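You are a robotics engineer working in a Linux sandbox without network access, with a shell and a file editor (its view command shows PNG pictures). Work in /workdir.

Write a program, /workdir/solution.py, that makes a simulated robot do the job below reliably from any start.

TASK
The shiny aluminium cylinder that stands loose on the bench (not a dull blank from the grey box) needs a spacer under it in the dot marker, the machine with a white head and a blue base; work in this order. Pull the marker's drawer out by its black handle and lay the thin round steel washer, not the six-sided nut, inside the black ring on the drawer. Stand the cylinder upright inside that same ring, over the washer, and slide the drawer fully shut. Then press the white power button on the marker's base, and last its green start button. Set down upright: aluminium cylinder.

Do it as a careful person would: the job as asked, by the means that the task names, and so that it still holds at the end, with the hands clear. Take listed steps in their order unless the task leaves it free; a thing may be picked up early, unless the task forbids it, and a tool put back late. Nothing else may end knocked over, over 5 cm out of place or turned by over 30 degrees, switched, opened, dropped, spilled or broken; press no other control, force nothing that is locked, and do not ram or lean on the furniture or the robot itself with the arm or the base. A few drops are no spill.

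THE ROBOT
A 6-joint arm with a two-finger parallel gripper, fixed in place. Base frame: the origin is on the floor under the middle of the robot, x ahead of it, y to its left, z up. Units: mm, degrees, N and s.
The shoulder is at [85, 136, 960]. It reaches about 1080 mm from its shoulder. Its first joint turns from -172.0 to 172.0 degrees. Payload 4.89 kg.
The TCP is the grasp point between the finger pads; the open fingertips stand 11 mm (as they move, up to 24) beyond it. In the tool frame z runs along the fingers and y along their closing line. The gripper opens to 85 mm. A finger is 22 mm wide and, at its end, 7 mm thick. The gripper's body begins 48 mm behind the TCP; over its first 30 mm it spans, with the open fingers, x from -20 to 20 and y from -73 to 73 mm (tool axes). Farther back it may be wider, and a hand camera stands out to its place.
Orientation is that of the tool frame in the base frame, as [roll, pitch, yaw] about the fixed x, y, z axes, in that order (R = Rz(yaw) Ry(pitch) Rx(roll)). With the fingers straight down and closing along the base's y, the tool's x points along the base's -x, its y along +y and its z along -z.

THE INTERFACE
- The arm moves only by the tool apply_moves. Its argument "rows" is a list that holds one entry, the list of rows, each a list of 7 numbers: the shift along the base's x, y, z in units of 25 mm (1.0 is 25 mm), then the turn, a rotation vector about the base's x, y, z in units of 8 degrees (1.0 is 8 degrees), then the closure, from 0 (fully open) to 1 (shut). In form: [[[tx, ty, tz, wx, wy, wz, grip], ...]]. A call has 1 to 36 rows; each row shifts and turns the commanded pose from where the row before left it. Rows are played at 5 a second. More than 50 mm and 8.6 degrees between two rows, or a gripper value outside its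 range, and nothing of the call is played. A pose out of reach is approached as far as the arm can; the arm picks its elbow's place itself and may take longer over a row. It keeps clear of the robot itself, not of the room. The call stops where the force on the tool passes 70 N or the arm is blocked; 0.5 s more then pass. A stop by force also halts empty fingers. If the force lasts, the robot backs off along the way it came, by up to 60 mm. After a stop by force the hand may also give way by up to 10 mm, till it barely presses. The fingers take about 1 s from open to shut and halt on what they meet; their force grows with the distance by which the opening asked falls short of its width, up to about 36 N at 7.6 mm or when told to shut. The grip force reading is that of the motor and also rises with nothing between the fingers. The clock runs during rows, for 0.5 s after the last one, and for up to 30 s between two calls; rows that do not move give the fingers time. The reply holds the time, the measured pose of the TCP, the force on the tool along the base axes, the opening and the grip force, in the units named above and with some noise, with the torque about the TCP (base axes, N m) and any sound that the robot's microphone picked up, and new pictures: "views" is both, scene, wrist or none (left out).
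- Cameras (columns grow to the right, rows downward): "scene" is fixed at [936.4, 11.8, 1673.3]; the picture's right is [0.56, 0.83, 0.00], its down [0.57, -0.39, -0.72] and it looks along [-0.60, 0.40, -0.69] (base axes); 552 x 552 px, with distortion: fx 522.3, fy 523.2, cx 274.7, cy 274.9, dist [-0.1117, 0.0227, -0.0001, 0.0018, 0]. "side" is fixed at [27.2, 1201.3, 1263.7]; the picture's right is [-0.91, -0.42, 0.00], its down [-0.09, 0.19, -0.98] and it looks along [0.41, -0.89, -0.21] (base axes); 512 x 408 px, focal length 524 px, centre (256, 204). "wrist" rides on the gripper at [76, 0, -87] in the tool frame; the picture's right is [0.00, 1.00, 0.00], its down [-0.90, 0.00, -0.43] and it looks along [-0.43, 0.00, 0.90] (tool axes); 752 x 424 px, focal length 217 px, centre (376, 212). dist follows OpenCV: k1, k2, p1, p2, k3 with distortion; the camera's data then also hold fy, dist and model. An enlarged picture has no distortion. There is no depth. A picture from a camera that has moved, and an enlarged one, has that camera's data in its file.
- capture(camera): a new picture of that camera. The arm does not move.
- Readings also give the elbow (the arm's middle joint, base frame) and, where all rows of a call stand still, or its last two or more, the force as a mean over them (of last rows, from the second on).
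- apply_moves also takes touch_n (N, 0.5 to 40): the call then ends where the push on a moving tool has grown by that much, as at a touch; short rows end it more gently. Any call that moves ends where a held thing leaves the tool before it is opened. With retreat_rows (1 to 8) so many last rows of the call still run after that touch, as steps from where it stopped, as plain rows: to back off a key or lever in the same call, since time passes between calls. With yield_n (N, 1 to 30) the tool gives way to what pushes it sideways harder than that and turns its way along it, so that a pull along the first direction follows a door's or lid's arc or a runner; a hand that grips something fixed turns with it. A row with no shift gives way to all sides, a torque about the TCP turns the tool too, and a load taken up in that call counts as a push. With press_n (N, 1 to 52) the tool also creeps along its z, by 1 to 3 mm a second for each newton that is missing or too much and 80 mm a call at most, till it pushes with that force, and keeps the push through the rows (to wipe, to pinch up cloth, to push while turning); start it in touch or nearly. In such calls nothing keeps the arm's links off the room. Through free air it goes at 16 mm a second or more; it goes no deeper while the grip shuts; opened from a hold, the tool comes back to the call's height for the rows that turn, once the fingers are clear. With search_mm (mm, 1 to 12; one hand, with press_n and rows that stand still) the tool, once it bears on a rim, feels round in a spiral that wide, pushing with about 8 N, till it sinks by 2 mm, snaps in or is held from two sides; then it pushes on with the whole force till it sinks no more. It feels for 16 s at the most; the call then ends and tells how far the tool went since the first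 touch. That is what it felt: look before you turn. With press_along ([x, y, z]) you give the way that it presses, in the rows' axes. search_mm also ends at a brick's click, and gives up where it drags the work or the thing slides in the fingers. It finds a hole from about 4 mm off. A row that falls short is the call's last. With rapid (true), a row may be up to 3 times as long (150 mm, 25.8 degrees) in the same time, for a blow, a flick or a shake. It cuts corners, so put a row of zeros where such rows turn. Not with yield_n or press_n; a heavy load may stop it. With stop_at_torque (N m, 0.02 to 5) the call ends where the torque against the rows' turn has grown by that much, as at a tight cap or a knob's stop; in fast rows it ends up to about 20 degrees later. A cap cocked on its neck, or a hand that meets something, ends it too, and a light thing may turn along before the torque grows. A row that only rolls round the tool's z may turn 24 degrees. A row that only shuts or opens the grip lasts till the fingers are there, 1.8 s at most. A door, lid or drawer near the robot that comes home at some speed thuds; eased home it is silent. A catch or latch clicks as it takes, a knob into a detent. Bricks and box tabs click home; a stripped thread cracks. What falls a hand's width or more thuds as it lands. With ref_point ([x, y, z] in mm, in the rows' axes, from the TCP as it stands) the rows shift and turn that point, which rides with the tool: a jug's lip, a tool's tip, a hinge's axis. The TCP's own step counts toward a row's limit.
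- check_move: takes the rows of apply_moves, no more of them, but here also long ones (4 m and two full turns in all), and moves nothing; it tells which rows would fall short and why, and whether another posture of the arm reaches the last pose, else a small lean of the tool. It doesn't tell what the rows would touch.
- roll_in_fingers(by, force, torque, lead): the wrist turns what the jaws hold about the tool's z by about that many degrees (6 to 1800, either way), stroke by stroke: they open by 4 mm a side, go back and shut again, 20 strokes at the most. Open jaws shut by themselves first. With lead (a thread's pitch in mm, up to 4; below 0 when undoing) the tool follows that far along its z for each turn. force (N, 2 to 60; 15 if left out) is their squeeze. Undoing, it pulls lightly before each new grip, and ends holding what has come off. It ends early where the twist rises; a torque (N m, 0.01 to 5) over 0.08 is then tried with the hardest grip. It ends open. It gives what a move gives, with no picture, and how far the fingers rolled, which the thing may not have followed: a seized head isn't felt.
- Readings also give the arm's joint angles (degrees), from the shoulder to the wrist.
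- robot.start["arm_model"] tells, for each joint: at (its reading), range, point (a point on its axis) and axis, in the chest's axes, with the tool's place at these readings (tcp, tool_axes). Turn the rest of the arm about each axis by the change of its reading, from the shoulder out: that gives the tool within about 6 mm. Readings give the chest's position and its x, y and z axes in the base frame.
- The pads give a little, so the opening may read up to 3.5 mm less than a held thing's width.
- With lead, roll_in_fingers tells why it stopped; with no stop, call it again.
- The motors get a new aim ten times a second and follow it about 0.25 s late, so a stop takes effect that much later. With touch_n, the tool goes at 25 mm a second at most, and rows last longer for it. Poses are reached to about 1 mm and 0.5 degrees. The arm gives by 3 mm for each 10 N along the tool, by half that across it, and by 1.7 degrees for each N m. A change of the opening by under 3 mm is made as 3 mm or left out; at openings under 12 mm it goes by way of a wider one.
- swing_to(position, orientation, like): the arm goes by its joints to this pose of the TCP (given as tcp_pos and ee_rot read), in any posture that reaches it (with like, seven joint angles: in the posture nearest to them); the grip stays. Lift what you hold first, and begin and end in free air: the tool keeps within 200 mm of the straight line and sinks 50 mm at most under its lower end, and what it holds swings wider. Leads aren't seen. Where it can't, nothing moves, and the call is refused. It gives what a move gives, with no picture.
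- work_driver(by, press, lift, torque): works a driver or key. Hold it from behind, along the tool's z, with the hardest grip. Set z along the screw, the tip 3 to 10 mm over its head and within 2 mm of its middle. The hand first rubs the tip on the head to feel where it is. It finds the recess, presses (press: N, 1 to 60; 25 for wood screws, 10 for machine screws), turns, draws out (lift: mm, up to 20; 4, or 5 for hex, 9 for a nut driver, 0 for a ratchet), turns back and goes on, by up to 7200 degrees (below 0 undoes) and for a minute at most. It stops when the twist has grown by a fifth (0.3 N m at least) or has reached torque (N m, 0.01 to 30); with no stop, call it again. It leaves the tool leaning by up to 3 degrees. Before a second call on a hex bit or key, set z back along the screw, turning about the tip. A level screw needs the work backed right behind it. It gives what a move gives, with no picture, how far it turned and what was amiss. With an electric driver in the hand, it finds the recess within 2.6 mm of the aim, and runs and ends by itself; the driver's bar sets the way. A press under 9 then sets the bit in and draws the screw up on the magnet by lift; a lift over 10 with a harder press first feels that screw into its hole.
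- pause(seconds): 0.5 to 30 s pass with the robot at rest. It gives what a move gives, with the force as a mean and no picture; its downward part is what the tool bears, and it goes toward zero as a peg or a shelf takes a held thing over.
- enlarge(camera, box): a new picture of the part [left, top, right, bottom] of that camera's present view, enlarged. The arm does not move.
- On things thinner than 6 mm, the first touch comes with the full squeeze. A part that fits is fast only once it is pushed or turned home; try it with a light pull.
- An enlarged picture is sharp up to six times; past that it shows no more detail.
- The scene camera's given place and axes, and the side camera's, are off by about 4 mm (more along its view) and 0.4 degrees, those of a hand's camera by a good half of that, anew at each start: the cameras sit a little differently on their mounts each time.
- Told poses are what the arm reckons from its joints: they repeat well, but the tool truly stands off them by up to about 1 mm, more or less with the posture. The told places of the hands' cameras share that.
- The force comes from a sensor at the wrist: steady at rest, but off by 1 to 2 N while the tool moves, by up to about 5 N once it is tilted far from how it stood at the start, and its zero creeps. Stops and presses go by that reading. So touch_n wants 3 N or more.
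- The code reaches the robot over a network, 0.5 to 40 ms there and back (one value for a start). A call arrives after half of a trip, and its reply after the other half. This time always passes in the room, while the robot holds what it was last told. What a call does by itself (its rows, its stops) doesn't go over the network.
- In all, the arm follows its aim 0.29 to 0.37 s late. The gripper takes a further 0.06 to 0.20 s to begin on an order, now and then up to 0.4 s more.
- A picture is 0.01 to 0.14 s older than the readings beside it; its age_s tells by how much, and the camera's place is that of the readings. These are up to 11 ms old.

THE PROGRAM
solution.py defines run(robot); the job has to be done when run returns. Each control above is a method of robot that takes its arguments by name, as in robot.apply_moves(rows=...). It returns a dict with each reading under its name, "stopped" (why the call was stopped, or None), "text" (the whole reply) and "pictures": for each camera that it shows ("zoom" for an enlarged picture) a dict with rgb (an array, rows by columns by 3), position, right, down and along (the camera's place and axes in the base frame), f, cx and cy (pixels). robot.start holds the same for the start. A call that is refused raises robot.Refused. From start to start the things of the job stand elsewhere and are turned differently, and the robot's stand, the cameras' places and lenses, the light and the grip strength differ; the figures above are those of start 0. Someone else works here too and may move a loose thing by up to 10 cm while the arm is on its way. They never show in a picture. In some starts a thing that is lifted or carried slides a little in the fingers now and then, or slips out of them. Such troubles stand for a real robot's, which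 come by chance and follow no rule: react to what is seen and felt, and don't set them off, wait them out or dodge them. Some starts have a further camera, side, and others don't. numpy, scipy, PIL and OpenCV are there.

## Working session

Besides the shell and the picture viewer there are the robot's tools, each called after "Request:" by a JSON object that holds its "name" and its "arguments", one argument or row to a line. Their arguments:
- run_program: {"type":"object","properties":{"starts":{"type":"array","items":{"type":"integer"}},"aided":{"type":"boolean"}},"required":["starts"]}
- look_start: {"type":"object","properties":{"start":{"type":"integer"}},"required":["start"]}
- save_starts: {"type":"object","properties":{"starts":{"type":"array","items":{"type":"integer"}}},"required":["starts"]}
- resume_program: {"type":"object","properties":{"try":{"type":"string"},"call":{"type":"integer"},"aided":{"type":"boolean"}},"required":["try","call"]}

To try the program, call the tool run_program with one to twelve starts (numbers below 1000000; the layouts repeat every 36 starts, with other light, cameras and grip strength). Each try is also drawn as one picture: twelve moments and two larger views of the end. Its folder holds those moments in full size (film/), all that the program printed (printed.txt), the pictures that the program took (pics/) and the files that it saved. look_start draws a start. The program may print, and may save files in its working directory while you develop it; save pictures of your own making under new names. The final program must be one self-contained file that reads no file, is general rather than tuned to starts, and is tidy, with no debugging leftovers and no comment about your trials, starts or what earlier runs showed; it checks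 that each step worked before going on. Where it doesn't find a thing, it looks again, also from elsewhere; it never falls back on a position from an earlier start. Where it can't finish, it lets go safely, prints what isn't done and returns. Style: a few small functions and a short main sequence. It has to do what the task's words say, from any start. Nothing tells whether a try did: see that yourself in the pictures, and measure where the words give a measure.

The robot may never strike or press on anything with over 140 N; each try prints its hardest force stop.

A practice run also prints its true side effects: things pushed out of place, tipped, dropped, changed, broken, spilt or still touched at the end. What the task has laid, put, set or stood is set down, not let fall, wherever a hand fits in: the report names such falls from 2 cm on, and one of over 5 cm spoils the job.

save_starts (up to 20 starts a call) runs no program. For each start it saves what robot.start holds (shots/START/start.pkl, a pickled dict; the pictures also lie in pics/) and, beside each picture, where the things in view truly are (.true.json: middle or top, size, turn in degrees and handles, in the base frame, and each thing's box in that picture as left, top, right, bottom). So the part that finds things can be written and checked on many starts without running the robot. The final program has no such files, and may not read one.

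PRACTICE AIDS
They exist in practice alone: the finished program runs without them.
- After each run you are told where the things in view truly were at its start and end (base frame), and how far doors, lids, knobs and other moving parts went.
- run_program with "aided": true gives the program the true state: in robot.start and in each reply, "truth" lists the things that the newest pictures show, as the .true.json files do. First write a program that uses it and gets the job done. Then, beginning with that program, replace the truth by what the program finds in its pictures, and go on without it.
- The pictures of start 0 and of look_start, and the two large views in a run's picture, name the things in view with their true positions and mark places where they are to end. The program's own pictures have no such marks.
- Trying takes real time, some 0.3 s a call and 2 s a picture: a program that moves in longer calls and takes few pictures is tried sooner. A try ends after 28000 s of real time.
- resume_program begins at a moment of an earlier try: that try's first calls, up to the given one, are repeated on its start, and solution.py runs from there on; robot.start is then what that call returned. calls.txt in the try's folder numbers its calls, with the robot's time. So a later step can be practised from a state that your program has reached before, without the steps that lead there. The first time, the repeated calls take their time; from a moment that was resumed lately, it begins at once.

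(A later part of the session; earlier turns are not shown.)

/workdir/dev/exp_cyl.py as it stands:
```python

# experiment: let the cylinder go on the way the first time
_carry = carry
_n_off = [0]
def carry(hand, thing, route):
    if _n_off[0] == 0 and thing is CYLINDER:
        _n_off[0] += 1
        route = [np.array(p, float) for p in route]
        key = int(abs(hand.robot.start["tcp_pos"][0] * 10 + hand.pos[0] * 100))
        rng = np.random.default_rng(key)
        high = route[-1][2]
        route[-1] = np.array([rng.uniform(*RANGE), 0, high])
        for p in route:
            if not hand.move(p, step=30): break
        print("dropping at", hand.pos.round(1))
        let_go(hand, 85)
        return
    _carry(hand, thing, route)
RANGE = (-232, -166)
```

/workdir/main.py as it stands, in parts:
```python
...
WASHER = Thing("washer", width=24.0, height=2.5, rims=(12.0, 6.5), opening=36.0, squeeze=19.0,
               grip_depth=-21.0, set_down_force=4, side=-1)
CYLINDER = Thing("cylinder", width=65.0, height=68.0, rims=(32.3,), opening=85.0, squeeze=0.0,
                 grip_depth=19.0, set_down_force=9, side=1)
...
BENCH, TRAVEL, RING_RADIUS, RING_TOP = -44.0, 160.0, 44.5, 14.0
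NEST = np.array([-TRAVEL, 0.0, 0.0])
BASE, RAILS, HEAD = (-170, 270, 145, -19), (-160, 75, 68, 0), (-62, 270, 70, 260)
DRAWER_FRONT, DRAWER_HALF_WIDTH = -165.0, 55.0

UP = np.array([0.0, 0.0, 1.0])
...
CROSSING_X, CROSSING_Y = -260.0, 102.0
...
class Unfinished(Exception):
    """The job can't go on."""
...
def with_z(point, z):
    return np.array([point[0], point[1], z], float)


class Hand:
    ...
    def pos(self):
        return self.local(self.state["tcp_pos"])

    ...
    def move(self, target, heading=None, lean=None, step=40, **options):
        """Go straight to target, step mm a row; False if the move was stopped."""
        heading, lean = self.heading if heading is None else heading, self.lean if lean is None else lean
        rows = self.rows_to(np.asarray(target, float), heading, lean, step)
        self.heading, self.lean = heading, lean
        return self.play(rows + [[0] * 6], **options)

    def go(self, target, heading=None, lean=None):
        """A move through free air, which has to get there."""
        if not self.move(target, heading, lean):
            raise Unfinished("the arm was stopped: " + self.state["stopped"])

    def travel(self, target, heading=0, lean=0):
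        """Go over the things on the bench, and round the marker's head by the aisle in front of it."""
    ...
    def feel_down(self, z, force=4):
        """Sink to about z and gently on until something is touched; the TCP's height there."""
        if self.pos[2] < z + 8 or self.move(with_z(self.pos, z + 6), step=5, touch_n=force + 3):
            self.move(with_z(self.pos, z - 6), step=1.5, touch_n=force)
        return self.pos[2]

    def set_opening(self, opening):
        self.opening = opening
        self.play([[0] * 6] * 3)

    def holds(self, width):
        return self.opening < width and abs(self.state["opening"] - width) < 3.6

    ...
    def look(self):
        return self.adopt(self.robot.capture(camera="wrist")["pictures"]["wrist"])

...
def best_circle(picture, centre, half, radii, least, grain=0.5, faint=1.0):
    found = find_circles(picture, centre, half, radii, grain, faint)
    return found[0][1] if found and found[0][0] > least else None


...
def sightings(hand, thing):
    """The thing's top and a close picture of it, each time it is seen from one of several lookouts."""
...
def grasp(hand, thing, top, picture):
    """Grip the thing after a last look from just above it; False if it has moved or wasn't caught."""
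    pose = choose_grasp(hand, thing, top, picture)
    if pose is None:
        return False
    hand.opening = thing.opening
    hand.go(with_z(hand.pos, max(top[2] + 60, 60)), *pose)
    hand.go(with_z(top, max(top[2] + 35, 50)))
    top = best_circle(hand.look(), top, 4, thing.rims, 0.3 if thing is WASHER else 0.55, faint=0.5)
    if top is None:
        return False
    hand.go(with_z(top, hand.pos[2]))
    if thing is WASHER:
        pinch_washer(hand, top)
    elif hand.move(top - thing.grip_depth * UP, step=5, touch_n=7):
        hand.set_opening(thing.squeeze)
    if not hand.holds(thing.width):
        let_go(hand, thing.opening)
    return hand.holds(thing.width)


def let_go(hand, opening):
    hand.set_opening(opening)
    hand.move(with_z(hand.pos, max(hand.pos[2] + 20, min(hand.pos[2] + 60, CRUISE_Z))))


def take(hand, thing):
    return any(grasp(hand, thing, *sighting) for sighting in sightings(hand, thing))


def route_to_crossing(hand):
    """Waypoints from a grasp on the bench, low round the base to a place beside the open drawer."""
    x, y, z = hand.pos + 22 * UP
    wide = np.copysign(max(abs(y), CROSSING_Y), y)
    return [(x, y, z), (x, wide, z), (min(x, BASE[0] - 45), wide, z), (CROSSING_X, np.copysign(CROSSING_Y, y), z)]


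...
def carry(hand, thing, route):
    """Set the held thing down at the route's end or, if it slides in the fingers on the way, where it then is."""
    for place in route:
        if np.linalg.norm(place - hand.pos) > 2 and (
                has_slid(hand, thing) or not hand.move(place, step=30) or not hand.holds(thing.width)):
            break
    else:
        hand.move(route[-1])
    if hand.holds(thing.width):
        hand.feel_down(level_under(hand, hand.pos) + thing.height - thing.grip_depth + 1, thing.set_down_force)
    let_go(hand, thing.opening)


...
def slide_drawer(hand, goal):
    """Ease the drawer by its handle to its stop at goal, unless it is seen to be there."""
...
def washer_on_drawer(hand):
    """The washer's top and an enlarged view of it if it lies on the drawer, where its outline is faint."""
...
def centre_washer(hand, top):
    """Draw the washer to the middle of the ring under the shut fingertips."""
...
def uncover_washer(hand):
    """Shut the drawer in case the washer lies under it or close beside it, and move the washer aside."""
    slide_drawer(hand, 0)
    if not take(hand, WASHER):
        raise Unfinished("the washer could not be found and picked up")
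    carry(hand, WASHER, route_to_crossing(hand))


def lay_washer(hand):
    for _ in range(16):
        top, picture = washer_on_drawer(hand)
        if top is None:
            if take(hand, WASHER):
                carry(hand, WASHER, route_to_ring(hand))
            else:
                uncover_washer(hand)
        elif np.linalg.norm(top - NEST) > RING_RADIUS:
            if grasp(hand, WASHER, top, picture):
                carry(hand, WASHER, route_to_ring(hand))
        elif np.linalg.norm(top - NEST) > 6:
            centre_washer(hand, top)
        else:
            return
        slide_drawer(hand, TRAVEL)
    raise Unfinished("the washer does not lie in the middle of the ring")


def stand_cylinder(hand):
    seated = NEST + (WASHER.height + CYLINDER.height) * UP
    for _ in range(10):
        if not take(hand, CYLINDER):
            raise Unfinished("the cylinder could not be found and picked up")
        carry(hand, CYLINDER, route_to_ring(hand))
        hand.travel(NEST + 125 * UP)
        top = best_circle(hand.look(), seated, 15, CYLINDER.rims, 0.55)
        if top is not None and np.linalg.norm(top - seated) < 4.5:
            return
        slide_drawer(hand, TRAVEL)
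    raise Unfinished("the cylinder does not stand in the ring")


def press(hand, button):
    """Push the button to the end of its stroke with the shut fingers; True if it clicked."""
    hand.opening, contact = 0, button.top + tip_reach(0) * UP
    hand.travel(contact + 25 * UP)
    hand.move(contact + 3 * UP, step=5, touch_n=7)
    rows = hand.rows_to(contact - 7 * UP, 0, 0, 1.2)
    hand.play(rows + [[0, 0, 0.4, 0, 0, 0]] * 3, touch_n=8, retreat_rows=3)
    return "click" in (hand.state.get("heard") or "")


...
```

View /workdir/view/a.png

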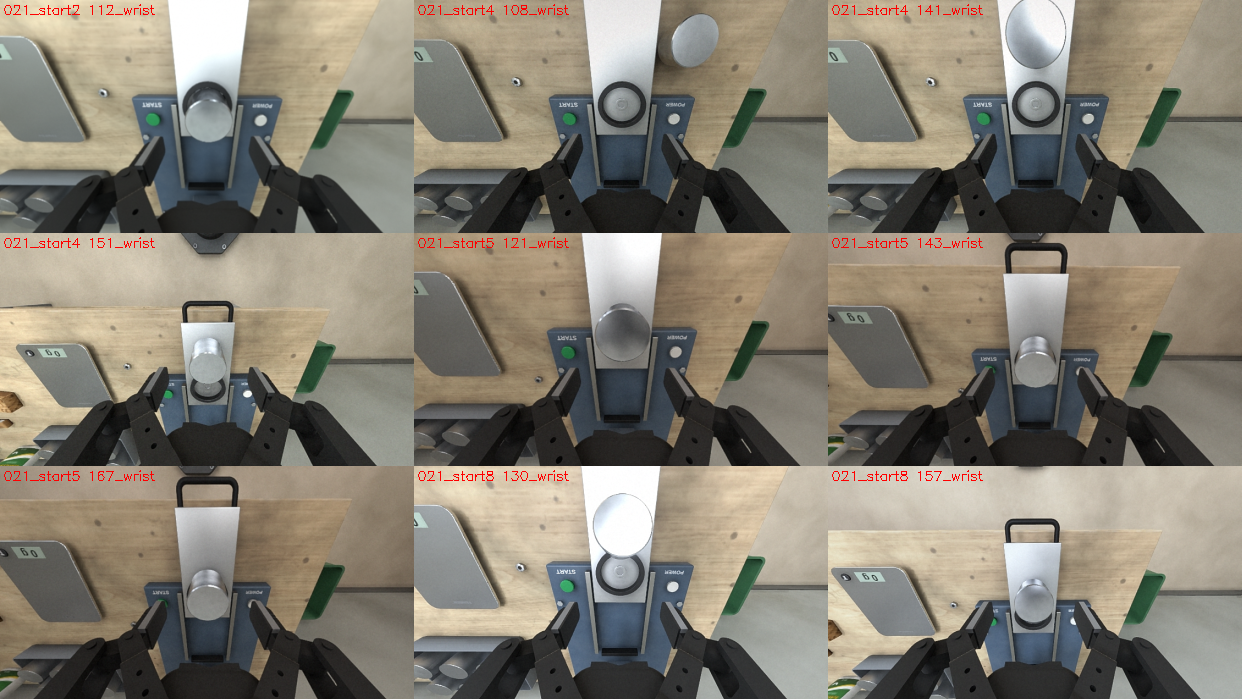

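```bash
cd /workdir && python - <<'EOF'
s=open('main.py').read()
def rep(a,b,n=1):
    global s
    assert s.count(a)==n,(a,s.count(a))
    s=s.replace(a,b)
def between(a,b,new):
    global s
    i=s.index(a); j=s.index(b,i)
    s=s[:i]+new+s[j:]
rep('''NEST = np.array([-TRAVEL, 0.0, 0.0])
''','''NEST = np.array([-TRAVEL, 0.0, 0.0])
SEATED_TOP = NEST + [0, 0, WASHER.height + CYLINDER.height]
''')
rep("not hand.move(place, step=30)","not hand.move(place)")
between("def lay_washer(","def press(",'''def lay_washer(hand):
    for _ in range(16):
        top, picture = washer_on_drawer(hand)
        if top is None:
            if not fetch(hand, WASHER, sightings(hand, WASHER)):
                uncover_washer(hand)
        elif np.linalg.norm(top - NEST) > RING_RADIUS:
            fetch(hand, WASHER, [(top, picture)])
        elif np.linalg.norm(top - NEST) > 6:
            centre_washer(hand, top)
        else:
            return
        slide_drawer(hand, TRAVEL)
    raise Unfinished("the washer does not lie in the middle of the ring")


def cylinder_on_drawer(hand):
    """The cylinder's top and a picture of it if it is on the drawer; only a rough place if it leans in the ring."""
    hand.opening = 85
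    hand.travel(NEST + [-25, 0, 150])
    picture = hand.look()
    places = [(np.array([CROSSING_X - 5, 0, CYLINDER.height]), 35), (SEATED_TOP, 5)]
    covered = best_circle(picture, NEST + RING_TOP * UP, 3, [RING_RADIUS], 0.75) is None
    if covered:
        places.append((NEST + [-25, 0, RING_TOP + CYLINDER.height], 20))
    for middle, half in places:
        top = best_circle(picture, middle, half, CYLINDER.rims, 0.6, faint=0.5)
        if top is not None:
            return top, picture
    return (SEATED_TOP + 6 * UP if covered else None), picture


def lift_off_ring(hand, top):
    """Move the cylinder from the ring's wall to the flat of the drawer, where it comes to stand straight."""
    hand.go(with_z(top, 120))
    if hand.move(with_z(top, 58), step=5, touch_n=7):
        hand.set_opening(CYLINDER.squeeze)
    if hand.holds(CYLINDER.width) and hand.move(with_z(hand.pos, 85)) and hand.move([CROSSING_X - 10, 0, 85]):
        hand.feel_down(46, CYLINDER.set_down_force)
    let_go(hand, CYLINDER.opening)


def stand_cylinder(hand):
    for _ in range(16):
        top, picture = cylinder_on_drawer(hand)
        if top is None:
            if not fetch(hand, CYLINDER, sightings(hand, CYLINDER)):
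                raise Unfinished("the cylinder could not be found and picked up")
        elif top[0] < CROSSING_X + 5:
            fetch(hand, CYLINDER, [(top, picture)])
        elif np.linalg.norm(top - SEATED_TOP) > 4.5:
            lift_off_ring(hand, top)
        else:
            return
        slide_drawer(hand, TRAVEL)
    raise Unfinished("the cylinder does not stand in the ring")


''')
between("def take(hand, thing):","def route_to_crossing(","")
rep('''    let_go(hand, thing.opening)


# ---------------------------------------------------------------- the steps''','''    let_go(hand, thing.opening)


def fetch(hand, thing, seen, route=route_to_ring):
    """Pick the thing up at one of the places where it is seen and carry it off; False if it wasn't got."""
    taken = any(grasp(hand, thing, top, picture) for top, picture in seen)
    if taken:
        carry(hand, thing, route(hand))
    return taken


# ---------------------------------------------------------------- the steps''')
rep('''    if not take(hand, WASHER):
        raise Unfinished("the washer could not be found and picked up")
    carry(hand, WASHER, route_to_crossing(hand))
''','''    if not fetch(hand, WASHER, sightings(hand, WASHER), route_to_crossing):
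        raise Unfinished("the washer could not be found and picked up")
''')
open('main.py','w').write(s)
s=open('dev/exp_cyl.py').read()
rep("if _n_off[0] == 0 and thing is CYLINDER:","if _n_off[0] < 3 and thing is CYLINDER:")
rep("hand.pos[0] * 100))","hand.pos[0] * 100)) + _n_off[0]")
rep("RANGE = (-232, -166)","RANGE = (-225, -172)")
open('dev/exp_cyl.py','w').write(s)
EOF
cat main.py dev/exp_cyl.py dev/footer.py > solution.py; python -c "import ast;ast.parse(open('solution.py').read())"; awk 'length>120' main.py; grep -n "take(" main.py
```

```text
(no output)
```

Request:
{"name": "run_program", "arguments": {
  "starts": [2,4,5,8],
  "aided": true
}}

```text
start 2: the program ran to its end; ended at 361 s after 248 calls; force stops 0; side effects: none; picture: runs/022_start2/film.png
truly, at the start (base frame, mm): marker drawer middle [601.0, 629.0, 939.0], slid to 0.0 (shut 0.0, open 160.0); washer middle [619.0, 307.0, 901.0], turned 159.0 degrees; marker nest top [637.0, 665.0, 944.0], turned 45.0 degrees; turned aluminium part middle [277.0, 573.0, 934.0], turned -133.0 degrees; marker power button middle [470.0, 654.0, 935.0], slid to -0.0 (shut 0.0, open 4.0); marker start button middle [626.0, 498.0, 935.0], slid to -0.0 (shut 0.0, open 4.0)
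truly, at the end (base frame, mm): marker drawer middle [601.0, 629.0, 939.0], slid to 0.0 (shut 0.0, open 160.0); washer middle [635.0, 662.0, 945.0], turned 159.0 degrees; marker nest top [637.0, 665.0, 944.0], turned 45.0 degrees; turned aluminium part middle [637.0, 664.0, 981.0], turned -92.0 degrees; marker power button middle [470.0, 654.0, 935.0], slid to -0.0 (shut 0.0, open 4.0); marker start button middle [626.0, 498.0, 935.0], slid to -0.0 (shut 0.0, open 4.0); nut middle [671.0, 388.0, 904.0], turned 45.0 degrees; bench scale middle [792.0, 283.0, 909.0], turned -45.0 degrees; left side bench drawer middle [688.0, 411.0, 777.0], slid to 0.0 (shut 0.0, open 425.0); raw aluminium blank middle [961.0, 501.0, 938.0], turned 169.0 degrees; bench scale tare button middle [770.0, 183.0, 919.0], slid to -0.0 (shut 0.0, open 2.0); raw aluminium blank middle [1026.0, 566.0, 938.0], turned -160.0 degrees; raw aluminium blank middle [1028.0, 434.0, 938.0], turned 107.0 degrees
truly, parts that move: marker drawer slides from 0 (shut) to 160 (open) mm: 0 at the start, 0 to 160 on the way, 0 at the end; marker power button slides from 0 (shut) to 4 (open) mm: -0 at the start, -0 to -0 on the way, -0 at the end; marker start button slides from 0 (shut) to 4 (open) mm: -0 at the start, -0 to -0 on the way, -0 at the end; left side bench drawer slides from 0 (shut) to 425 (open) mm: 0 at the start, 0 to 0 on the way, 0 at the end; bench scale tare button slides from 0 (shut) to 2 (open) mm: -0 at the start, -0 to -0 on the way, -0 at the end; marking stylus slides from 0 (shut) to 24 (open) mm: -0 at the start, -0 to -0 on the way, -0 at the end
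dropping at [-189.7   -0.3   73.4]
dropping at [-214.4   -0.5   73.5]
dropping at [-206.6   -0.4   72.4]
Done.

start 4: the program ran to its end; ended at 196 s after 150 calls; force stops 0; side effects: part tipped; picture: runs/022_start4/film.png
truly, at the start (base frame, mm): marker drawer middle [601.0, 558.0, 939.0], slid to 0.0 (shut 0.0, open 160.0); washer middle [578.0, 259.0, 901.0], turned 122.0 degrees; marker nest top [637.0, 594.0, 944.0], turned 45.0 degrees; turned aluminium part middle [286.0, 526.0, 934.0], turned 45.0 degrees; marker power button middle [470.0, 583.0, 935.0], slid to -0.0 (shut 0.0, open 4.0); marker start button middle [626.0, 428.0, 935.0], slid to -0.0 (shut 0.0, open 4.0)
truly, at the end (base frame, mm): marker drawer middle [594.0, 551.0, 939.0], slid to 10.0 (shut 0.0, open 160.0); washer middle [629.0, 585.0, 945.0], turned 122.0 degrees; marker nest top [629.0, 587.0, 944.0], turned 45.0 degrees; turned aluminium part middle [461.0, 417.0, 934.0], turned 178.0 degrees; marker power button middle [470.0, 583.0, 935.0], slid to -0.0 (shut 0.0, open 4.0); marker start button middle [626.0, 428.0, 935.0], slid to -0.0 (shut 0.0, open 4.0); marking stylus middle [637.0, 594.0, 1052.0], slid to -0.0 (shut 0.0, open 24.0); nut middle [653.0, 300.0, 904.0], turned 45.0 degrees; bench scale middle [792.0, 212.0, 909.0], turned -45.0 degrees
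truly, parts that move: marker drawer slides from 0 (shut) to 160 (open) mm: 0 at the start, 0 to 160 on the way, 10 at the end; marker power button slides from 0 (shut) to 4 (open) mm: -0 at the start, -0 to -0 on the way, -0 at the end; marker start button slides from 0 (shut) to 4 (open) mm: -0 at the start, -0 to -0 on the way, -0 at the end; marking stylus slides from 0 (shut) to 24 (open) mm: -0 at the start, -0 to -0 on the way, -0 at the end; bench scale tare button slides from 0 (shut) to 2 (open) mm: -0 at the start, -0 to -0 on the way, -0 at the end; left side bench drawer slides from 0 (shut) to 425 (open) mm: 0 at the start, 0 to 0 on the way, 0 at the end
dropping at [-204.2   -0.5   72.5]
Stopped because the drawer does not slide to its stop. Not done: stand the cylinder on it; shut the drawer; press the power button; press the start button

start 5: the program ran to its end; ended at 244 s after 170 calls; force stops 1, the hardest at 70 N; side effects: none; picture: runs/022_start5/film.png
truly, at the start (base frame, mm): marker drawer middle [530.0, 629.0, 939.0], slid to 0.0 (shut 0.0, open 160.0); washer middle [575.0, 365.0, 901.0], turned 169.0 degrees; marker nest top [566.0, 665.0, 944.0], turned 45.0 degrees; turned aluminium part middle [260.0, 624.0, 934.0], turned -140.0 degrees; marker power button middle [400.0, 654.0, 935.0], slid to -0.0 (shut 0.0, open 4.0); marker start button middle [555.0, 498.0, 935.0], slid to -0.0 (shut 0.0, open 4.0); bench scale tare button middle [699.0, 183.0, 919.0], slid to -0.0 (shut 0.0, open 2.0)
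truly, at the end (base frame, mm): marker drawer middle [418.0, 516.0, 939.0], slid to 159.5 (shut 0.0, open 160.0); washer middle [452.0, 550.0, 945.0], turned 169.0 degrees; marker nest top [453.0, 552.0, 944.0], turned 45.0 degrees; turned aluminium part middle [401.0, 523.0, 988.0], turned -102.0 degrees; marker power button middle [400.0, 654.0, 935.0], slid to -0.0 (shut 0.0, open 4.0); marker start button middle [555.0, 498.0, 935.0], slid to -0.0 (shut 0.0, open 4.0); nut middle [701.0, 488.0, 904.0], turned 45.0 degrees; left side bench drawer middle [617.0, 411.0, 777.0], slid to 0.0 (shut 0.0, open 425.0); bench scale middle [721.0, 283.0, 909.0], turned -45.0 degrees
truly, parts that move: marker drawer slides from 0 (shut) to 160 (open) mm: 0 at the start, 0 to 160 on the way, 159.5 at the end; marker power button slides from 0 (shut) to 4 (open) mm: -0 at the start, -0 to -0 on the way, -0 at the end; marker start button slides from 0 (shut) to 4 (open) mm: -0 at the start, -0 to -0 on the way, -0 at the end; bench scale tare button slides from 0 (shut) to 2 (open) mm: -0 at the start, -0 to -0 on the way, -0 at the end; left side bench drawer slides from 0 (shut) to 425 (open) mm: 0 at the start, 0 to 0 on the way, 0 at the end
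dropping at [-207.7    0.4   73.4]
dropping at [-182.8    0.1   72.7]
Stopped because the arm was stopped: stopped in row 8: the force on the tool passed its limit at 70 N (the readings are from after the stop); the commanded pose is now the measured one. Not done: stand the cylinder on it; shut the drawer; press the power button; press the start button
CRASH ll
    rep = getattr(s.r, name)(**k); h = _H[0]
    return self._answer()
           ~~~~~~~~~~~~^^
Refused: row 1 steps farther than a row can; nothing moved

start 8: the program ran to its end; ended at 380 s after 266 calls; force stops 0; side effects: part tipped; picture: runs/022_start8/film.png
truly, at the start (base frame, mm): marker drawer middle [636.0, 664.0, 939.0], slid to 0.0 (shut 0.0, open 160.0); washer middle [508.0, 394.0, 901.0], turned -7.0 degrees; marker nest top [672.0, 700.0, 944.0], turned 45.0 degrees; turned aluminium part middle [364.0, 568.0, 934.0], turned 130.0 degrees; marker power button middle [506.0, 689.0, 935.0], slid to -0.0 (shut 0.0, open 4.0); marker start button middle [661.0, 534.0, 935.0], slid to -0.0 (shut 0.0, open 4.0)
truly, at the end (base frame, mm): marker drawer middle [627.0, 655.0, 939.0], slid to 13.1 (shut 0.0, open 160.0); washer middle [661.0, 688.0, 945.0], turned -5.0 degrees; marker nest top [663.0, 691.0, 944.0], turned 45.0 degrees; turned aluminium part middle [492.0, 521.0, 934.0], turned 23.0 degrees; marker power button middle [506.0, 689.0, 935.0], slid to -0.0 (shut 0.0, open 4.0); marker start button middle [661.0, 534.0, 935.0], slid to -0.0 (shut 0.0, open 4.0); marking stylus middle [672.0, 700.0, 1052.0], slid to -0.0 (shut 0.0, open 24.0); nut middle [718.0, 435.0, 904.0], turned 45.0 degrees; bench scale middle [827.0, 318.0, 909.0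], turned -45.0 degrees
truly, parts that move: marker drawer slides from 0 (shut) to 160 (open) mm: 0 at the start, 0 to 160 on the way, 13.1 at the end; marker power button slides from 0 (shut) to 4 (open) mm: -0 at the start, -0 to -0 on the way, -0 at the end; marker start button slides from 0 (shut) to 4 (open) mm: -0 at the start, -0 to -0 on the way, -0 at the end; marking stylus slides from 0 (shut) to 24 (open) mm: -0 at the start, -0 to -0 on the way, -0 at the end; bench scale tare button slides from 0 (shut) to 2 (open) mm: -0 at the start, -0 to -0 on the way, -0 at the end; left side bench drawer slides from 0 (shut) to 425 (open) mm: 0 at the start, 0 to 0 on the way, 0 at the end
dropping at [-196.     0.    73.4]
dropping at [-175.8    0.1   73. ]
dropping at [-202.8    0.    73.3]
Stopped because the drawer does not slide to its stop. Not done: stand the cylinder on it; shut the drawer; press the power button; press the start button
```

```bash
cd /workdir && f() { grep -v "reaches\|TRUE nut\|has_slid\|TRUE washer\|look capture\|best_circle None" | cut -c1-135 | sed 's/stand_cylinder>//; s/carry>carry/carry/; s/fetch>//; s/turned aluminium part/cyl/; s/ rel .*//; s/F \[.*\] op/op/; s/slide_drawer/sd/'; }; for s in 4 8; do echo "== $s"; tac runs/022_start$s/log.txt | awk '{print} /carry>let_go>set_op/{exit}' | tac | f | head -24; done; echo == 5;  tac runs/022_start5/log.txt | awk '{print} /carry>let_go>set_op/{exit}' | tac | f | head -24
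```

```text
== 4
90 carry>let_go>set_opening t124 [-204.2   -0.5   72.5] h0 l0 op 85.3  
      TRUE marker drawer [-209.3    1.1   -5.9] tilt None 159.4
      TRUE cyl [-218.5   -5.2   43.1] tilt 24 
91 carry>let_go t125 [-204.1   -0.4  110.4] h0 l0 op 85.3  
92 sd>look_at_handle>travel t129 [-359.7    1.2   80.2] h90 l0 op 30.2  
93 sd>look_at_handle>travel t130 [-359.9   -0.7   71.1] h90 l0 op 30.2  
   = drawer_travel 159.5 
95 cylinder_on_drawer>travel t131 [-360.    -0.4   80.1] h90 l0 op 85.3  
96 cylinder_on_drawer>travel t134 [-184.7   -0.7  150.4] h0 l0 op 85.3  
98 lift_off_ring t136 [-160.1    0.2  119.4] h0 l0 op 85.3  
99 lift_off_ring t139 [-160.2   -0.1   59.1] h0 l0 op 85.3  
100 lift_off_ring>set_opening t142 [-160.4    0.    59.1] h0 l0 op 0.0  
101 lift_off_ring>let_go>set_opening t144 [-160.3    0.1   59.1] h0 l0 op 85.3  
102 lift_off_ring>let_go t145 [-160.3    0.1  109.7] h0 l0 op 85.3  
103 sd>look_at_handle>travel t149 [-358.6    0.3   80.4] h90 l0 op 31.7  
      TRUE marker drawer [-205.1    1.1   -5.9] tilt None 155.0
      TRUE cyl [-326.7   -8.8   33.1] tilt 24 
104 sd>look_at_handle>travel t150 [-359.7   -0.4   72.6] h90 l0 op 32.4  
      TRUE marker drawer [-195.9    0.4   -5.9] tilt None 145.6
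      TRUE cyl [-324.6   -9.5   31.1] tilt 37 
   = drawer_travel None 
106 sd>look_at_handle>travel t151 [-360.1   -0.3   78.2] h90 l0 op 31.0  
      TRUE marker drawer [-194.5    0.4   -5.9] tilt None 144.7
      TRUE cyl [-323.2   -9.5   31.1] tilt 35 
== 8
206 carry>let_go>set_opening t306 [-202.8    0.    73.2] h0 l0 op 85.1  
      TRUE cyl [-202.8    0.5   47.8] tilt 0 
207 carry>let_go t308 [-202.5   -0.1  110.3] h0 l0 op 85.1  
208 sd>look_at_handle>travel t311 [-360.2    0.2   80.1] h90 l0 op 29.6  
      TRUE cyl [-219.     5.4   43.8] tilt 24 
209 sd>look_at_handle>travel t312 [-359.3    0.1   71.3] h90 l0 op 29.6  
   = drawer_travel 159.5 
211 cylinder_on_drawer>travel t314 [-359.3    0.1   80.3] h90 l0 op 84.7  
212 cylinder_on_drawer>travel t317 [-184.5    0.5  149.8] h0 l0 op 84.7  
214 lift_off_ring t319 [-160.5    0.   120.3] h0 l0 op 84.7  
215 lift_off_ring t322 [-160.1    0.1   58.2] h0 l0 op 84.7  
216 lift_off_ring>set_opening t325 [-160.3    0.1   58.3] h0 l0 op 0.0  
217 lift_off_ring>let_go>set_opening t327 [-160.3    0.1   58.3] h0 l0 op 84.7  
218 lift_off_ring>let_go t328 [-160.2    0.2  109.8] h0 l0 op 84.7  
219 sd>look_at_handle>travel t332 [-359.1   -0.9   80.6] h90 l0 op 31.1  
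      TRUE marker drawer [-206.3    1.2   -5.2] tilt None 156.9
      TRUE cyl [-321.5   -5.3   35.8] tilt 21 
220 sd>look_at_handle>travel t333 [-360.    -0.3   71.3] h90 l0 op 31.4  
      TRUE marker drawer [-194.3    0.5   -5.2] tilt None 145.6
      TRUE cyl [-322.3   -4.6   31.8] tilt 31 
   = drawer_travel None 
222 sd>look_at_handle>travel t334 [-359.9    0.1   79.6] h90 l0 op 30.3  
      TRUE cyl [-321.5   -3.9   31.8] tilt 31 
223 sd>look_at_handle>travel t335 [-359.1  -24.8   80.3] h90 l0 op 30.3  
== 5
166 carry>let_go>set_opening t239 [-182.8    0.1   72.7] h0 l0 op 85.3  
      TRUE cyl [-183.2   -0.    48.2] tilt 0 
167 carry>let_go t240 [-182.9    0.1  110.2] h0 l0 op 85.3  
168 sd>look_at_handle>travel t242 [-263.3   -0.8   97. ] h90 l0 op 30.4  stopped in row 8: 
      TRUE marker drawer [-209.4   -0.8   -4.7] tilt None 159.5
      TRUE cyl [-216.5   16.2   44.2] tilt 22 
169 withdraw>set_opening t244 [-263.3   -0.8   97. ] h90 l0 op 50.5  
Traceback (most recent call last):
  File "solution.py", line 755, in run
    try: _run(_Proxy(robot))
         ~~~~^^^^^^^^^^^^^^^
  File "solution.py", line 682, in _run
    withdraw(hand)
    ~~~~~~~~^^^^^^
  File "solution.py", line 657, in withdraw
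    hand.move(with_z(hand.pos, max(hand.pos[2], CRUISE_Z + 40)))
    ~~~~~~~~~^^^^^^^^^^^^^^^^^^^^^^^^^^^^^^^^^^^^^^^^^^^^^^^^^^^
  File "solution.py", line 103, in move
    return self.play(rows + [[0] * 6], **options)
           ~~~~~~~~~^^^^^^^^^^^^^^^^^^^^^^^^^^^^^
  File "solution.py", line 95, in play
    self.state = self.robot.apply_moves(rows=[rows], **options)
                 ~~~~~~~~~~~~~~~~~~~~~~^^^^^^^^^^^^^^^^^^^^^^^^
  File "solution.py", line 723, in call
```

```bash
cd /workdir && wc -l main.py && sed -n 1,340p main.py
```

```text
682 main.py
"""Load the dot marker with the washer and the aluminium cylinder, then switch it on and start it.

All places are in the marker's frame, which is measured at the beginning: the origin lies on the
drawer in the middle of the ring (drawer shut), x points into the machine, y to its left and z up.
"""
from collections import namedtuple
from itertools import product

import cv2
import numpy as np
from scipy.optimize import least_squares
from scipy.signal import fftconvolve
from scipy.spatial.transform import Rotation

Thing = namedtuple("Thing", "name width height rims opening squeeze grip_depth set_down_force side")
WASHER = Thing("washer", width=24.0, height=2.5, rims=(12.0, 6.5), opening=36.0, squeeze=19.0,
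               grip_depth=-21.0, set_down_force=4, side=-1)
CYLINDER = Thing("cylinder", width=65.0, height=68.0, rims=(32.3,), opening=85.0, squeeze=0.0,
                 grip_depth=19.0, set_down_force=9, side=1)
FACE_RADIUS = 30.5  # of the cylinder's top, inside its chamfer

# The marker's dimensions (mm). A block is x from, x to, half width and top.
Button = namedtuple("Button", "name top radius")
POWER = Button("power button", np.array([-125.0, 110.0, -5.0]), 12.0)
START = Button("start button", np.array([-125.0, -110.0, -5.0]), 14.0)
LAMP = np.array([-85.0, 110.0, -19.0])
HANDLE = np.array([-199.5, 0.0, -4.0])
BENCH, TRAVEL, RING_RADIUS, RING_TOP = -44.0, 160.0, 44.5, 14.0
NEST = np.array([-TRAVEL, 0.0, 0.0])
SEATED_TOP = NEST + [0, 0, WASHER.height + CYLINDER.height]
BASE, RAILS, HEAD = (-170, 270, 145, -19), (-160, 75, 68, 0), (-62, 270, 70, 260)
DRAWER_FRONT, DRAWER_HALF_WIDTH = -165.0, 55.0

UP = np.array([0.0, 0.0, 1.0])
AISLE_X, CRUISE_Z = -230.0, 110.0
CROSSING_X, CROSSING_Y = -260.0, 102.0
LOOKOUTS = [(-230, 170, 170), (-150, 260, 200), (-230, 0, 250), (-330, 120, 150), (-230, -170, 170)]


class Unfinished(Exception):
    """The job can't go on."""


def turn(degrees):
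    return Rotation.from_euler("z", degrees, degrees=True)


def attitude(heading, lean):
    """Fingers down, the camera looking along heading, the wrist leaning back over the camera."""
    return turn(heading) * Rotation.from_euler("y", 180 - lean, degrees=True)


def tip_reach(opening):
    """How far the fingertips stand beyond the TCP."""
    return np.interp(opening, [0, 24, 36, 43, 59, 85], [23.8, 23.5, 22.6, 21.7, 18.8, 10.6])


def with_z(point, z):
    return np.array([point[0], point[1], z], float)


class Hand:
    """The gripper and its camera, worked in a frame that can be moved onto the marker."""

    def __init__(self, robot):
        self.robot, self.state = robot, robot.start
        self.origin, self.frame, self.mount_error = np.zeros(3), turn(0), np.zeros(6)
        self.heading, self.lean, self.opening = self.state["ee_rot"][2] % 360 - 180, 0.0, 85.0
        self.drawer = 0.0  # how far the drawer was last left out

    def rebase(self, origin, yaw):
        self.origin, self.frame = self.origin + self.frame.apply(origin), self.frame * turn(yaw)
        self.heading -= yaw

    def local(self, point):
        return self.frame.inv().apply(np.asarray(point, float) - self.origin)

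    @property
    def pos(self):
        return self.local(self.state["tcp_pos"])

    def rows_to(self, target, heading, lean, step):
        shift = self.frame.apply(target - self.pos)
        swing = abs(heading - self.heading) + abs(lean - self.lean)
        count = int(min(35, max(np.linalg.norm(shift) / step, swing / 7.5) + 1))
        rows, before = [], Rotation.from_euler("xyz", self.state["ee_rot"], degrees=True)
        for angles in np.linspace([self.heading, self.lean], [heading, lean], count + 1)[1:]:
            after = self.frame * attitude(*angles)
            rows.append([*shift / count / 25, *(after * before.inv()).as_rotvec(degrees=True) / 8])
            before = after
        return rows

    def play(self, rows, **options):
        rows = [[float(value) for value in [*row, 1 - self.opening / 85]] for row in rows]
        self.state = self.robot.apply_moves(rows=[rows], **options)
        return not self.state["stopped"]

    def move(self, target, heading=None, lean=None, step=40, **options):
        """Go straight to target, step mm a row; False if the move was stopped."""
        heading, lean = self.heading if heading is None else heading, self.lean if lean is None else lean
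        rows = self.rows_to(np.asarray(target, float), heading, lean, step)
        self.heading, self.lean = heading, lean
        return self.play(rows + [[0] * 6], **options)

    def go(self, target, heading=None, lean=None):
        """A move through free air, which has to get there."""
        if not self.move(target, heading, lean):
            raise Unfinished("the arm was stopped: " + self.state["stopped"])

    def travel(self, target, heading=0, lean=0):
        """Go over the things on the bench, and round the marker's head by the aisle in front of it."""
        height = max(CRUISE_Z, target[2])
        if self.pos[2] < CRUISE_Z - 30:
            self.go(with_z(self.pos, CRUISE_Z - 30))
        if np.linalg.norm((target - self.pos)[:2]) > 60:
            for x, y, _ in (self.pos, target):
                if x > AISLE_X + 85:
                    self.go([AISLE_X, y, height], heading, lean)
        if target[2] < CRUISE_Z - 30:
            self.go(with_z(target, CRUISE_Z - 30), heading, lean)
        self.go(target, heading, lean)

    def reaches(self, target, heading, lean):
        rows = [[*map(float, row), 0.0] for row in self.rows_to(target, heading, lean, 40)]
        return "would fall short" not in self.robot.check_move(rows=[rows])["text"]

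    def feel_down(self, z, force=4):
        """Sink to about z and gently on until something is touched; the TCP's height there."""
        if self.pos[2] < z + 8 or self.move(with_z(self.pos, z + 6), step=5, touch_n=force + 3):
            self.move(with_z(self.pos, z - 6), step=1.5, touch_n=force)
        return self.pos[2]

    def set_opening(self, opening):
        self.opening = opening
        self.play([[0] * 6] * 3)

    def holds(self, width):
        return self.opening < width and abs(self.state["opening"] - width) < 3.6

    def adopt(self, picture):
        """A picture without distortion, with its camera's corrected place in the hand's frame."""
        if picture.get("dist") is not None:
            lens, ideal = (np.array([[picture["f"], 0, picture["cx"]], [0, fy, picture["cy"]], [0, 0, 1]])
                           for fy in (picture["fy"], picture["f"]))
            picture = dict(picture, rgb=cv2.undistort(picture["rgb"], lens, np.array(picture["dist"]), None, ideal))
        axes = {name: self.frame.inv().apply(picture[name]) for name in ("right", "down", "along")}
        return remounted(dict(picture, position=self.local(picture["position"]), **axes), self.mount_error)

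    def look(self):
        return self.adopt(self.robot.capture(camera="wrist")["pictures"]["wrist"])

    def zoom(self, picture, point, radius):
        """An enlarged view of a point that the latest picture shows."""
        middle = project(picture, point)
        half = picture["f"] * radius / ((point - picture["position"]) @ picture["along"]) * np.array([1.7, 1])
        box = np.clip([middle - half, middle + half], 0, picture["rgb"].shape[1::-1])
        return self.adopt(self.robot.enlarge(camera="wrist", box=box.astype(int).ravel().tolist())["pictures"]["zoom"])


# ---------------------------------------------------------------- pictures

def remounted(picture, error):
    """The picture with its camera shifted (mm) and turned (degrees) along its own axes."""
    axes = np.column_stack([picture["right"], picture["down"], picture["along"]])
    right, down, along = (axes @ Rotation.from_rotvec(error[3:], degrees=True).as_matrix()).T
    return dict(picture, position=picture["position"] + axes @ error[:3], right=right, down=down, along=along)


def project(picture, points):
    rays = np.asarray(points, float) - picture["position"]
    scale = picture["f"] / np.maximum(rays @ picture["along"], 1e-3)
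    return np.stack([picture["cx"] + scale * (rays @ picture["right"]),
                     picture["cy"] + scale * (rays @ picture["down"])], -1)


def at_height(picture, pixel, z):
    ray = (picture["f"] * picture["along"] + (pixel[0] - picture["cx"]) * picture["right"]
           + (pixel[1] - picture["cy"]) * picture["down"])
    return picture["position"] + ray * (z - picture["position"][2]) / ray[2]


def plan_view(picture, centre, half, grain):
    """The level square round centre as seen from straight above, and the place of each of its pixels."""
    steps = np.arange(-round(half / grain), round(half / grain) + 1) * grain
    points = centre + np.stack([*np.meshgrid(steps, steps), np.zeros((len(steps), len(steps)))], -1)
    pixels = (project(picture, points) - 0.5).astype(np.float32)
    view = cv2.remap(picture["rgb"], pixels, None, cv2.INTER_CUBIC, borderMode=cv2.BORDER_REPLICATE)
    return view.astype(np.float32), points


def find_circles(picture, centre, half, radii, grain, faint=1.0):
    """(score, middle) of level concentric circles within half of centre, best first.

    The score, at most 1, tells how well the picture's edges run along the circles, whichever side is brighter.
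    """
    reach = int(max(radii) / grain) + 3
    view, points = plan_view(picture, centre, half + (reach + 1) * grain, grain)
    lab = cv2.GaussianBlur(cv2.cvtColor(view / 255, cv2.COLOR_RGB2Lab), (0, 0), 1.2) * [1, 2, 2]
    slope = np.gradient(lab, axis=1) + 1j * np.gradient(lab, axis=0)
    edges = (slope ** 2).sum(-1) / ((np.abs(slope) ** 2).sum(-1) + faint ** 2)
    steps = np.arange(-reach, reach + 1)
    offsets = steps[None] + 1j * steps[:, None]
    rims = [np.exp(-0.5 * (np.abs(offsets) - radius / grain) ** 2) for radius in radii]
    pattern = np.mean([rim / rim.sum() for rim in rims], 0) * np.exp(-2j * np.angle(offsets))
    score = fftconvolve(edges, pattern, "valid").real.astype(np.float32)
    peaks = (score == cv2.dilate(score, np.ones((9, 9)))) & (score > 0.2)
    found = []
    for row, col in np.argwhere(peaks[1:-1, 1:-1]) + 1:
        shift = [(c - a) / (4 * b - 2 * a - 2 * c + 1e-9)
                 for a, b, c in (score[row, col - 1:col + 2], score[row - 1:row + 2, col])]
        found.append((score[row, col], points[row + reach, col + reach] + grain * np.array([*shift, 0])))
    return sorted(found, key=lambda item: -item[0])


def best_circle(picture, centre, half, radii, least, grain=0.5, faint=1.0):
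    found = find_circles(picture, centre, half, radii, grain, faint)
    return found[0][1] if found and found[0][0] > least else None


def is_wood(view):
    red, _, blue = cv2.split(cv2.GaussianBlur(view, (0, 0), 1))
    return red - blue > 0.1 * (red + blue)


def spots_on(mask, ground):
    """Middle and area of the compact patches of mask that are surrounded by ground."""
    count, labels, stats, middles = cv2.connectedComponentsWithStats(mask.astype(np.uint8))
    for label in range(1, count):
        left, top, width, height, area = stats[label]
        if max(20, 0.5 * width * height) < area < 4000:
            window = np.s_[max(top - 6, 0):top + height + 6, max(left - 6, 0):left + width + 6]
            gap = cv2.distanceTransform((labels[window] != label).astype(np.uint8), cv2.DIST_L2, 3)
            if ground[window][(gap > 2) & (gap < 5)].mean() > 0.4:
                yield middles[label] + 0.5, area


def marker_from_spots(picture, spots):
    """(misfit of their sizes, origin, yaw) if the two spots were the power and the start button."""
    eye = picture["position"][2]
    apart = np.linalg.norm(np.subtract(*(at_height(picture, pixel, eye - 1) for pixel, _ in spots)))
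    z = eye - np.linalg.norm(POWER.top - START.top) / max(apart, 1e-6)
    tops, misfit = [], 0.0
    for (pixel, area), button in zip(spots, (POWER, START)):
        top, right, below = (at_height(picture, pixel + step, z) for step in ([0, 0], [1, 0], [0, 1]))
        misfit += abs(np.log(area * np.linalg.norm(np.cross(right - top, below - top)) / (3.8 * button.radius ** 2)))
        tops.append(top)
    left = tops[0] - tops[1]
    yaw = np.degrees(np.arctan2(-left[0], left[1]))
    return misfit, tops[0] - turn(yaw).apply(POWER.top), yaw


def marker_in(pictures):
    """Origin and yaw of the marker, from a white and a green button on a blue base; None if there are none."""
    fits = []
    for picture in pictures:
        red, green, blue = cv2.split(cv2.GaussianBlur(picture["rgb"].astype(np.float32), (0, 0), 0.7))
        base = (blue > 1.12 * red) & (blue > green) & (blue > 25)
        for start in spots_on((green > 1.5 * red) & (green > 1.25 * blue), base):
            x, y = start[0].astype(int)
            near = np.s_[max(y - 45, 0):y + 45, max(x - 45, 0):x + 45]
            bright = green > 1.7 * np.median(green[near][base[near]])
            fits += [marker_from_spots(picture, (power, start)) for power in spots_on(bright, base)]
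    best = min(fits, key=lambda fit: fit[0], default=None)
    return best[1:] if best and best[0] < 0.7 else None


def drawer_travel(picture, expected):
    """How far the drawer is out, from the dark bar of its handle; None if the bar isn't seen near there."""
    view, points = plan_view(picture, HANDLE - [expected, 0, 0], 45, 0.5)
    across = np.median(view[50:-50].mean(-1), 0)
    bar = np.convolve(across, np.ones(17) / 17, "same")
    contrast = np.minimum(across[:-32], across[32:]) / (bar[16:-16] + 5)
    best = contrast.argmax() + 16
    dark = np.flatnonzero(across[best - 14:best + 15] < 1.5 * bar[best] + 8) + best - 14
    return HANDLE[0] - points[0, dark, 0].mean() if contrast.max() > 1.6 else None


def lamp_is_lit(picture):
    view, points = plan_view(picture, LAMP, 14, 1)
    distance = np.linalg.norm(points - LAMP, axis=-1)
    return np.median(view[distance < 4, 1]) > 1.6 * np.median(view[distance > 10, 1])


# ---------------------------------------------------------------- finding the marker

def find_marker(hand):
    """Move the hand's frame onto the marker, turning the camera round until it is seen."""
    found, ahead = marker_in(map(hand.adopt, hand.robot.start["pictures"].values())), hand.heading
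    for swing in (40, 70, 20, 110, -40, -80):
        if found is None:
            hand.go(hand.pos, ahead + swing)
            found = marker_in([hand.look()])
    if found is None:
        raise Unfinished("the marker was not found")
    hand.rebase(*found)
    for x in (AISLE_X, AISLE_X + 30, AISLE_X - 40):
        hand.go([x, 0, 250], 0)
        found = marker_in([hand.look()])
        if found is not None:
            return hand.rebase(*found)
    raise Unfinished("the marker is not where it seemed to be")


def calibrate(hand):
    """Fit the marker's place and the camera's mounting to a touch on the drawer and views of the buttons."""
    sightings = []
    for place, heading, buttons in (([AISLE_X, 0, 250], 0, (POWER, START)), ([-180, -100, 125], -90, (START,)),
                                    ([-180, 100, 125], 90, (POWER,)), ([-150, 0, 125], 0, (POWER, START))):
        hand.go(place, heading)
        picture = hand.look()
        for button in buttons:
            top = best_circle(picture, button.top, 16, [button.radius], 0.55, faint=3)
            if top is None:
                raise Unfinished(f"the {button.name} was not found")
            sightings.append((picture, project(picture, top), button.top))
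    hand.opening = 30
    hand.go([-150, 0, 55])
    hand.move([-150, 0, 5], step=2, touch_n=4)
    level = hand.pos[2] - tip_reach(30)

    def misses(p):
        seen = [at_height(remounted(picture, p[3:]), pixel, level + top[2]) - with_z(p, level) - turn(p[2]).apply(top)
                for picture, pixel, top in sightings]
        return np.concatenate([np.ravel(seen) / 0.4, p[3:6] / 2.5, p[6:] / 0.25])

    fit = least_squares(misses, np.zeros(9))
    if np.abs(fit.fun).max() > 5:
        raise Unfinished("the views of the marker don't agree")
    hand.rebase(with_z(fit.x, level), fit.x[2])
    hand.mount_error = fit.x[3:]


# ---------------------------------------------------------------- finding and taking loose things

def level_under(hand, point):
    """Height of the surface that a loose thing rests on at this place."""
    for near, far, half, top in ((DRAWER_FRONT - hand.drawer, HEAD[0], DRAWER_HALF_WIDTH, 0), BASE):
        if near < point[0] < far and abs(point[1]) < half:
            return top
    return BENCH
```

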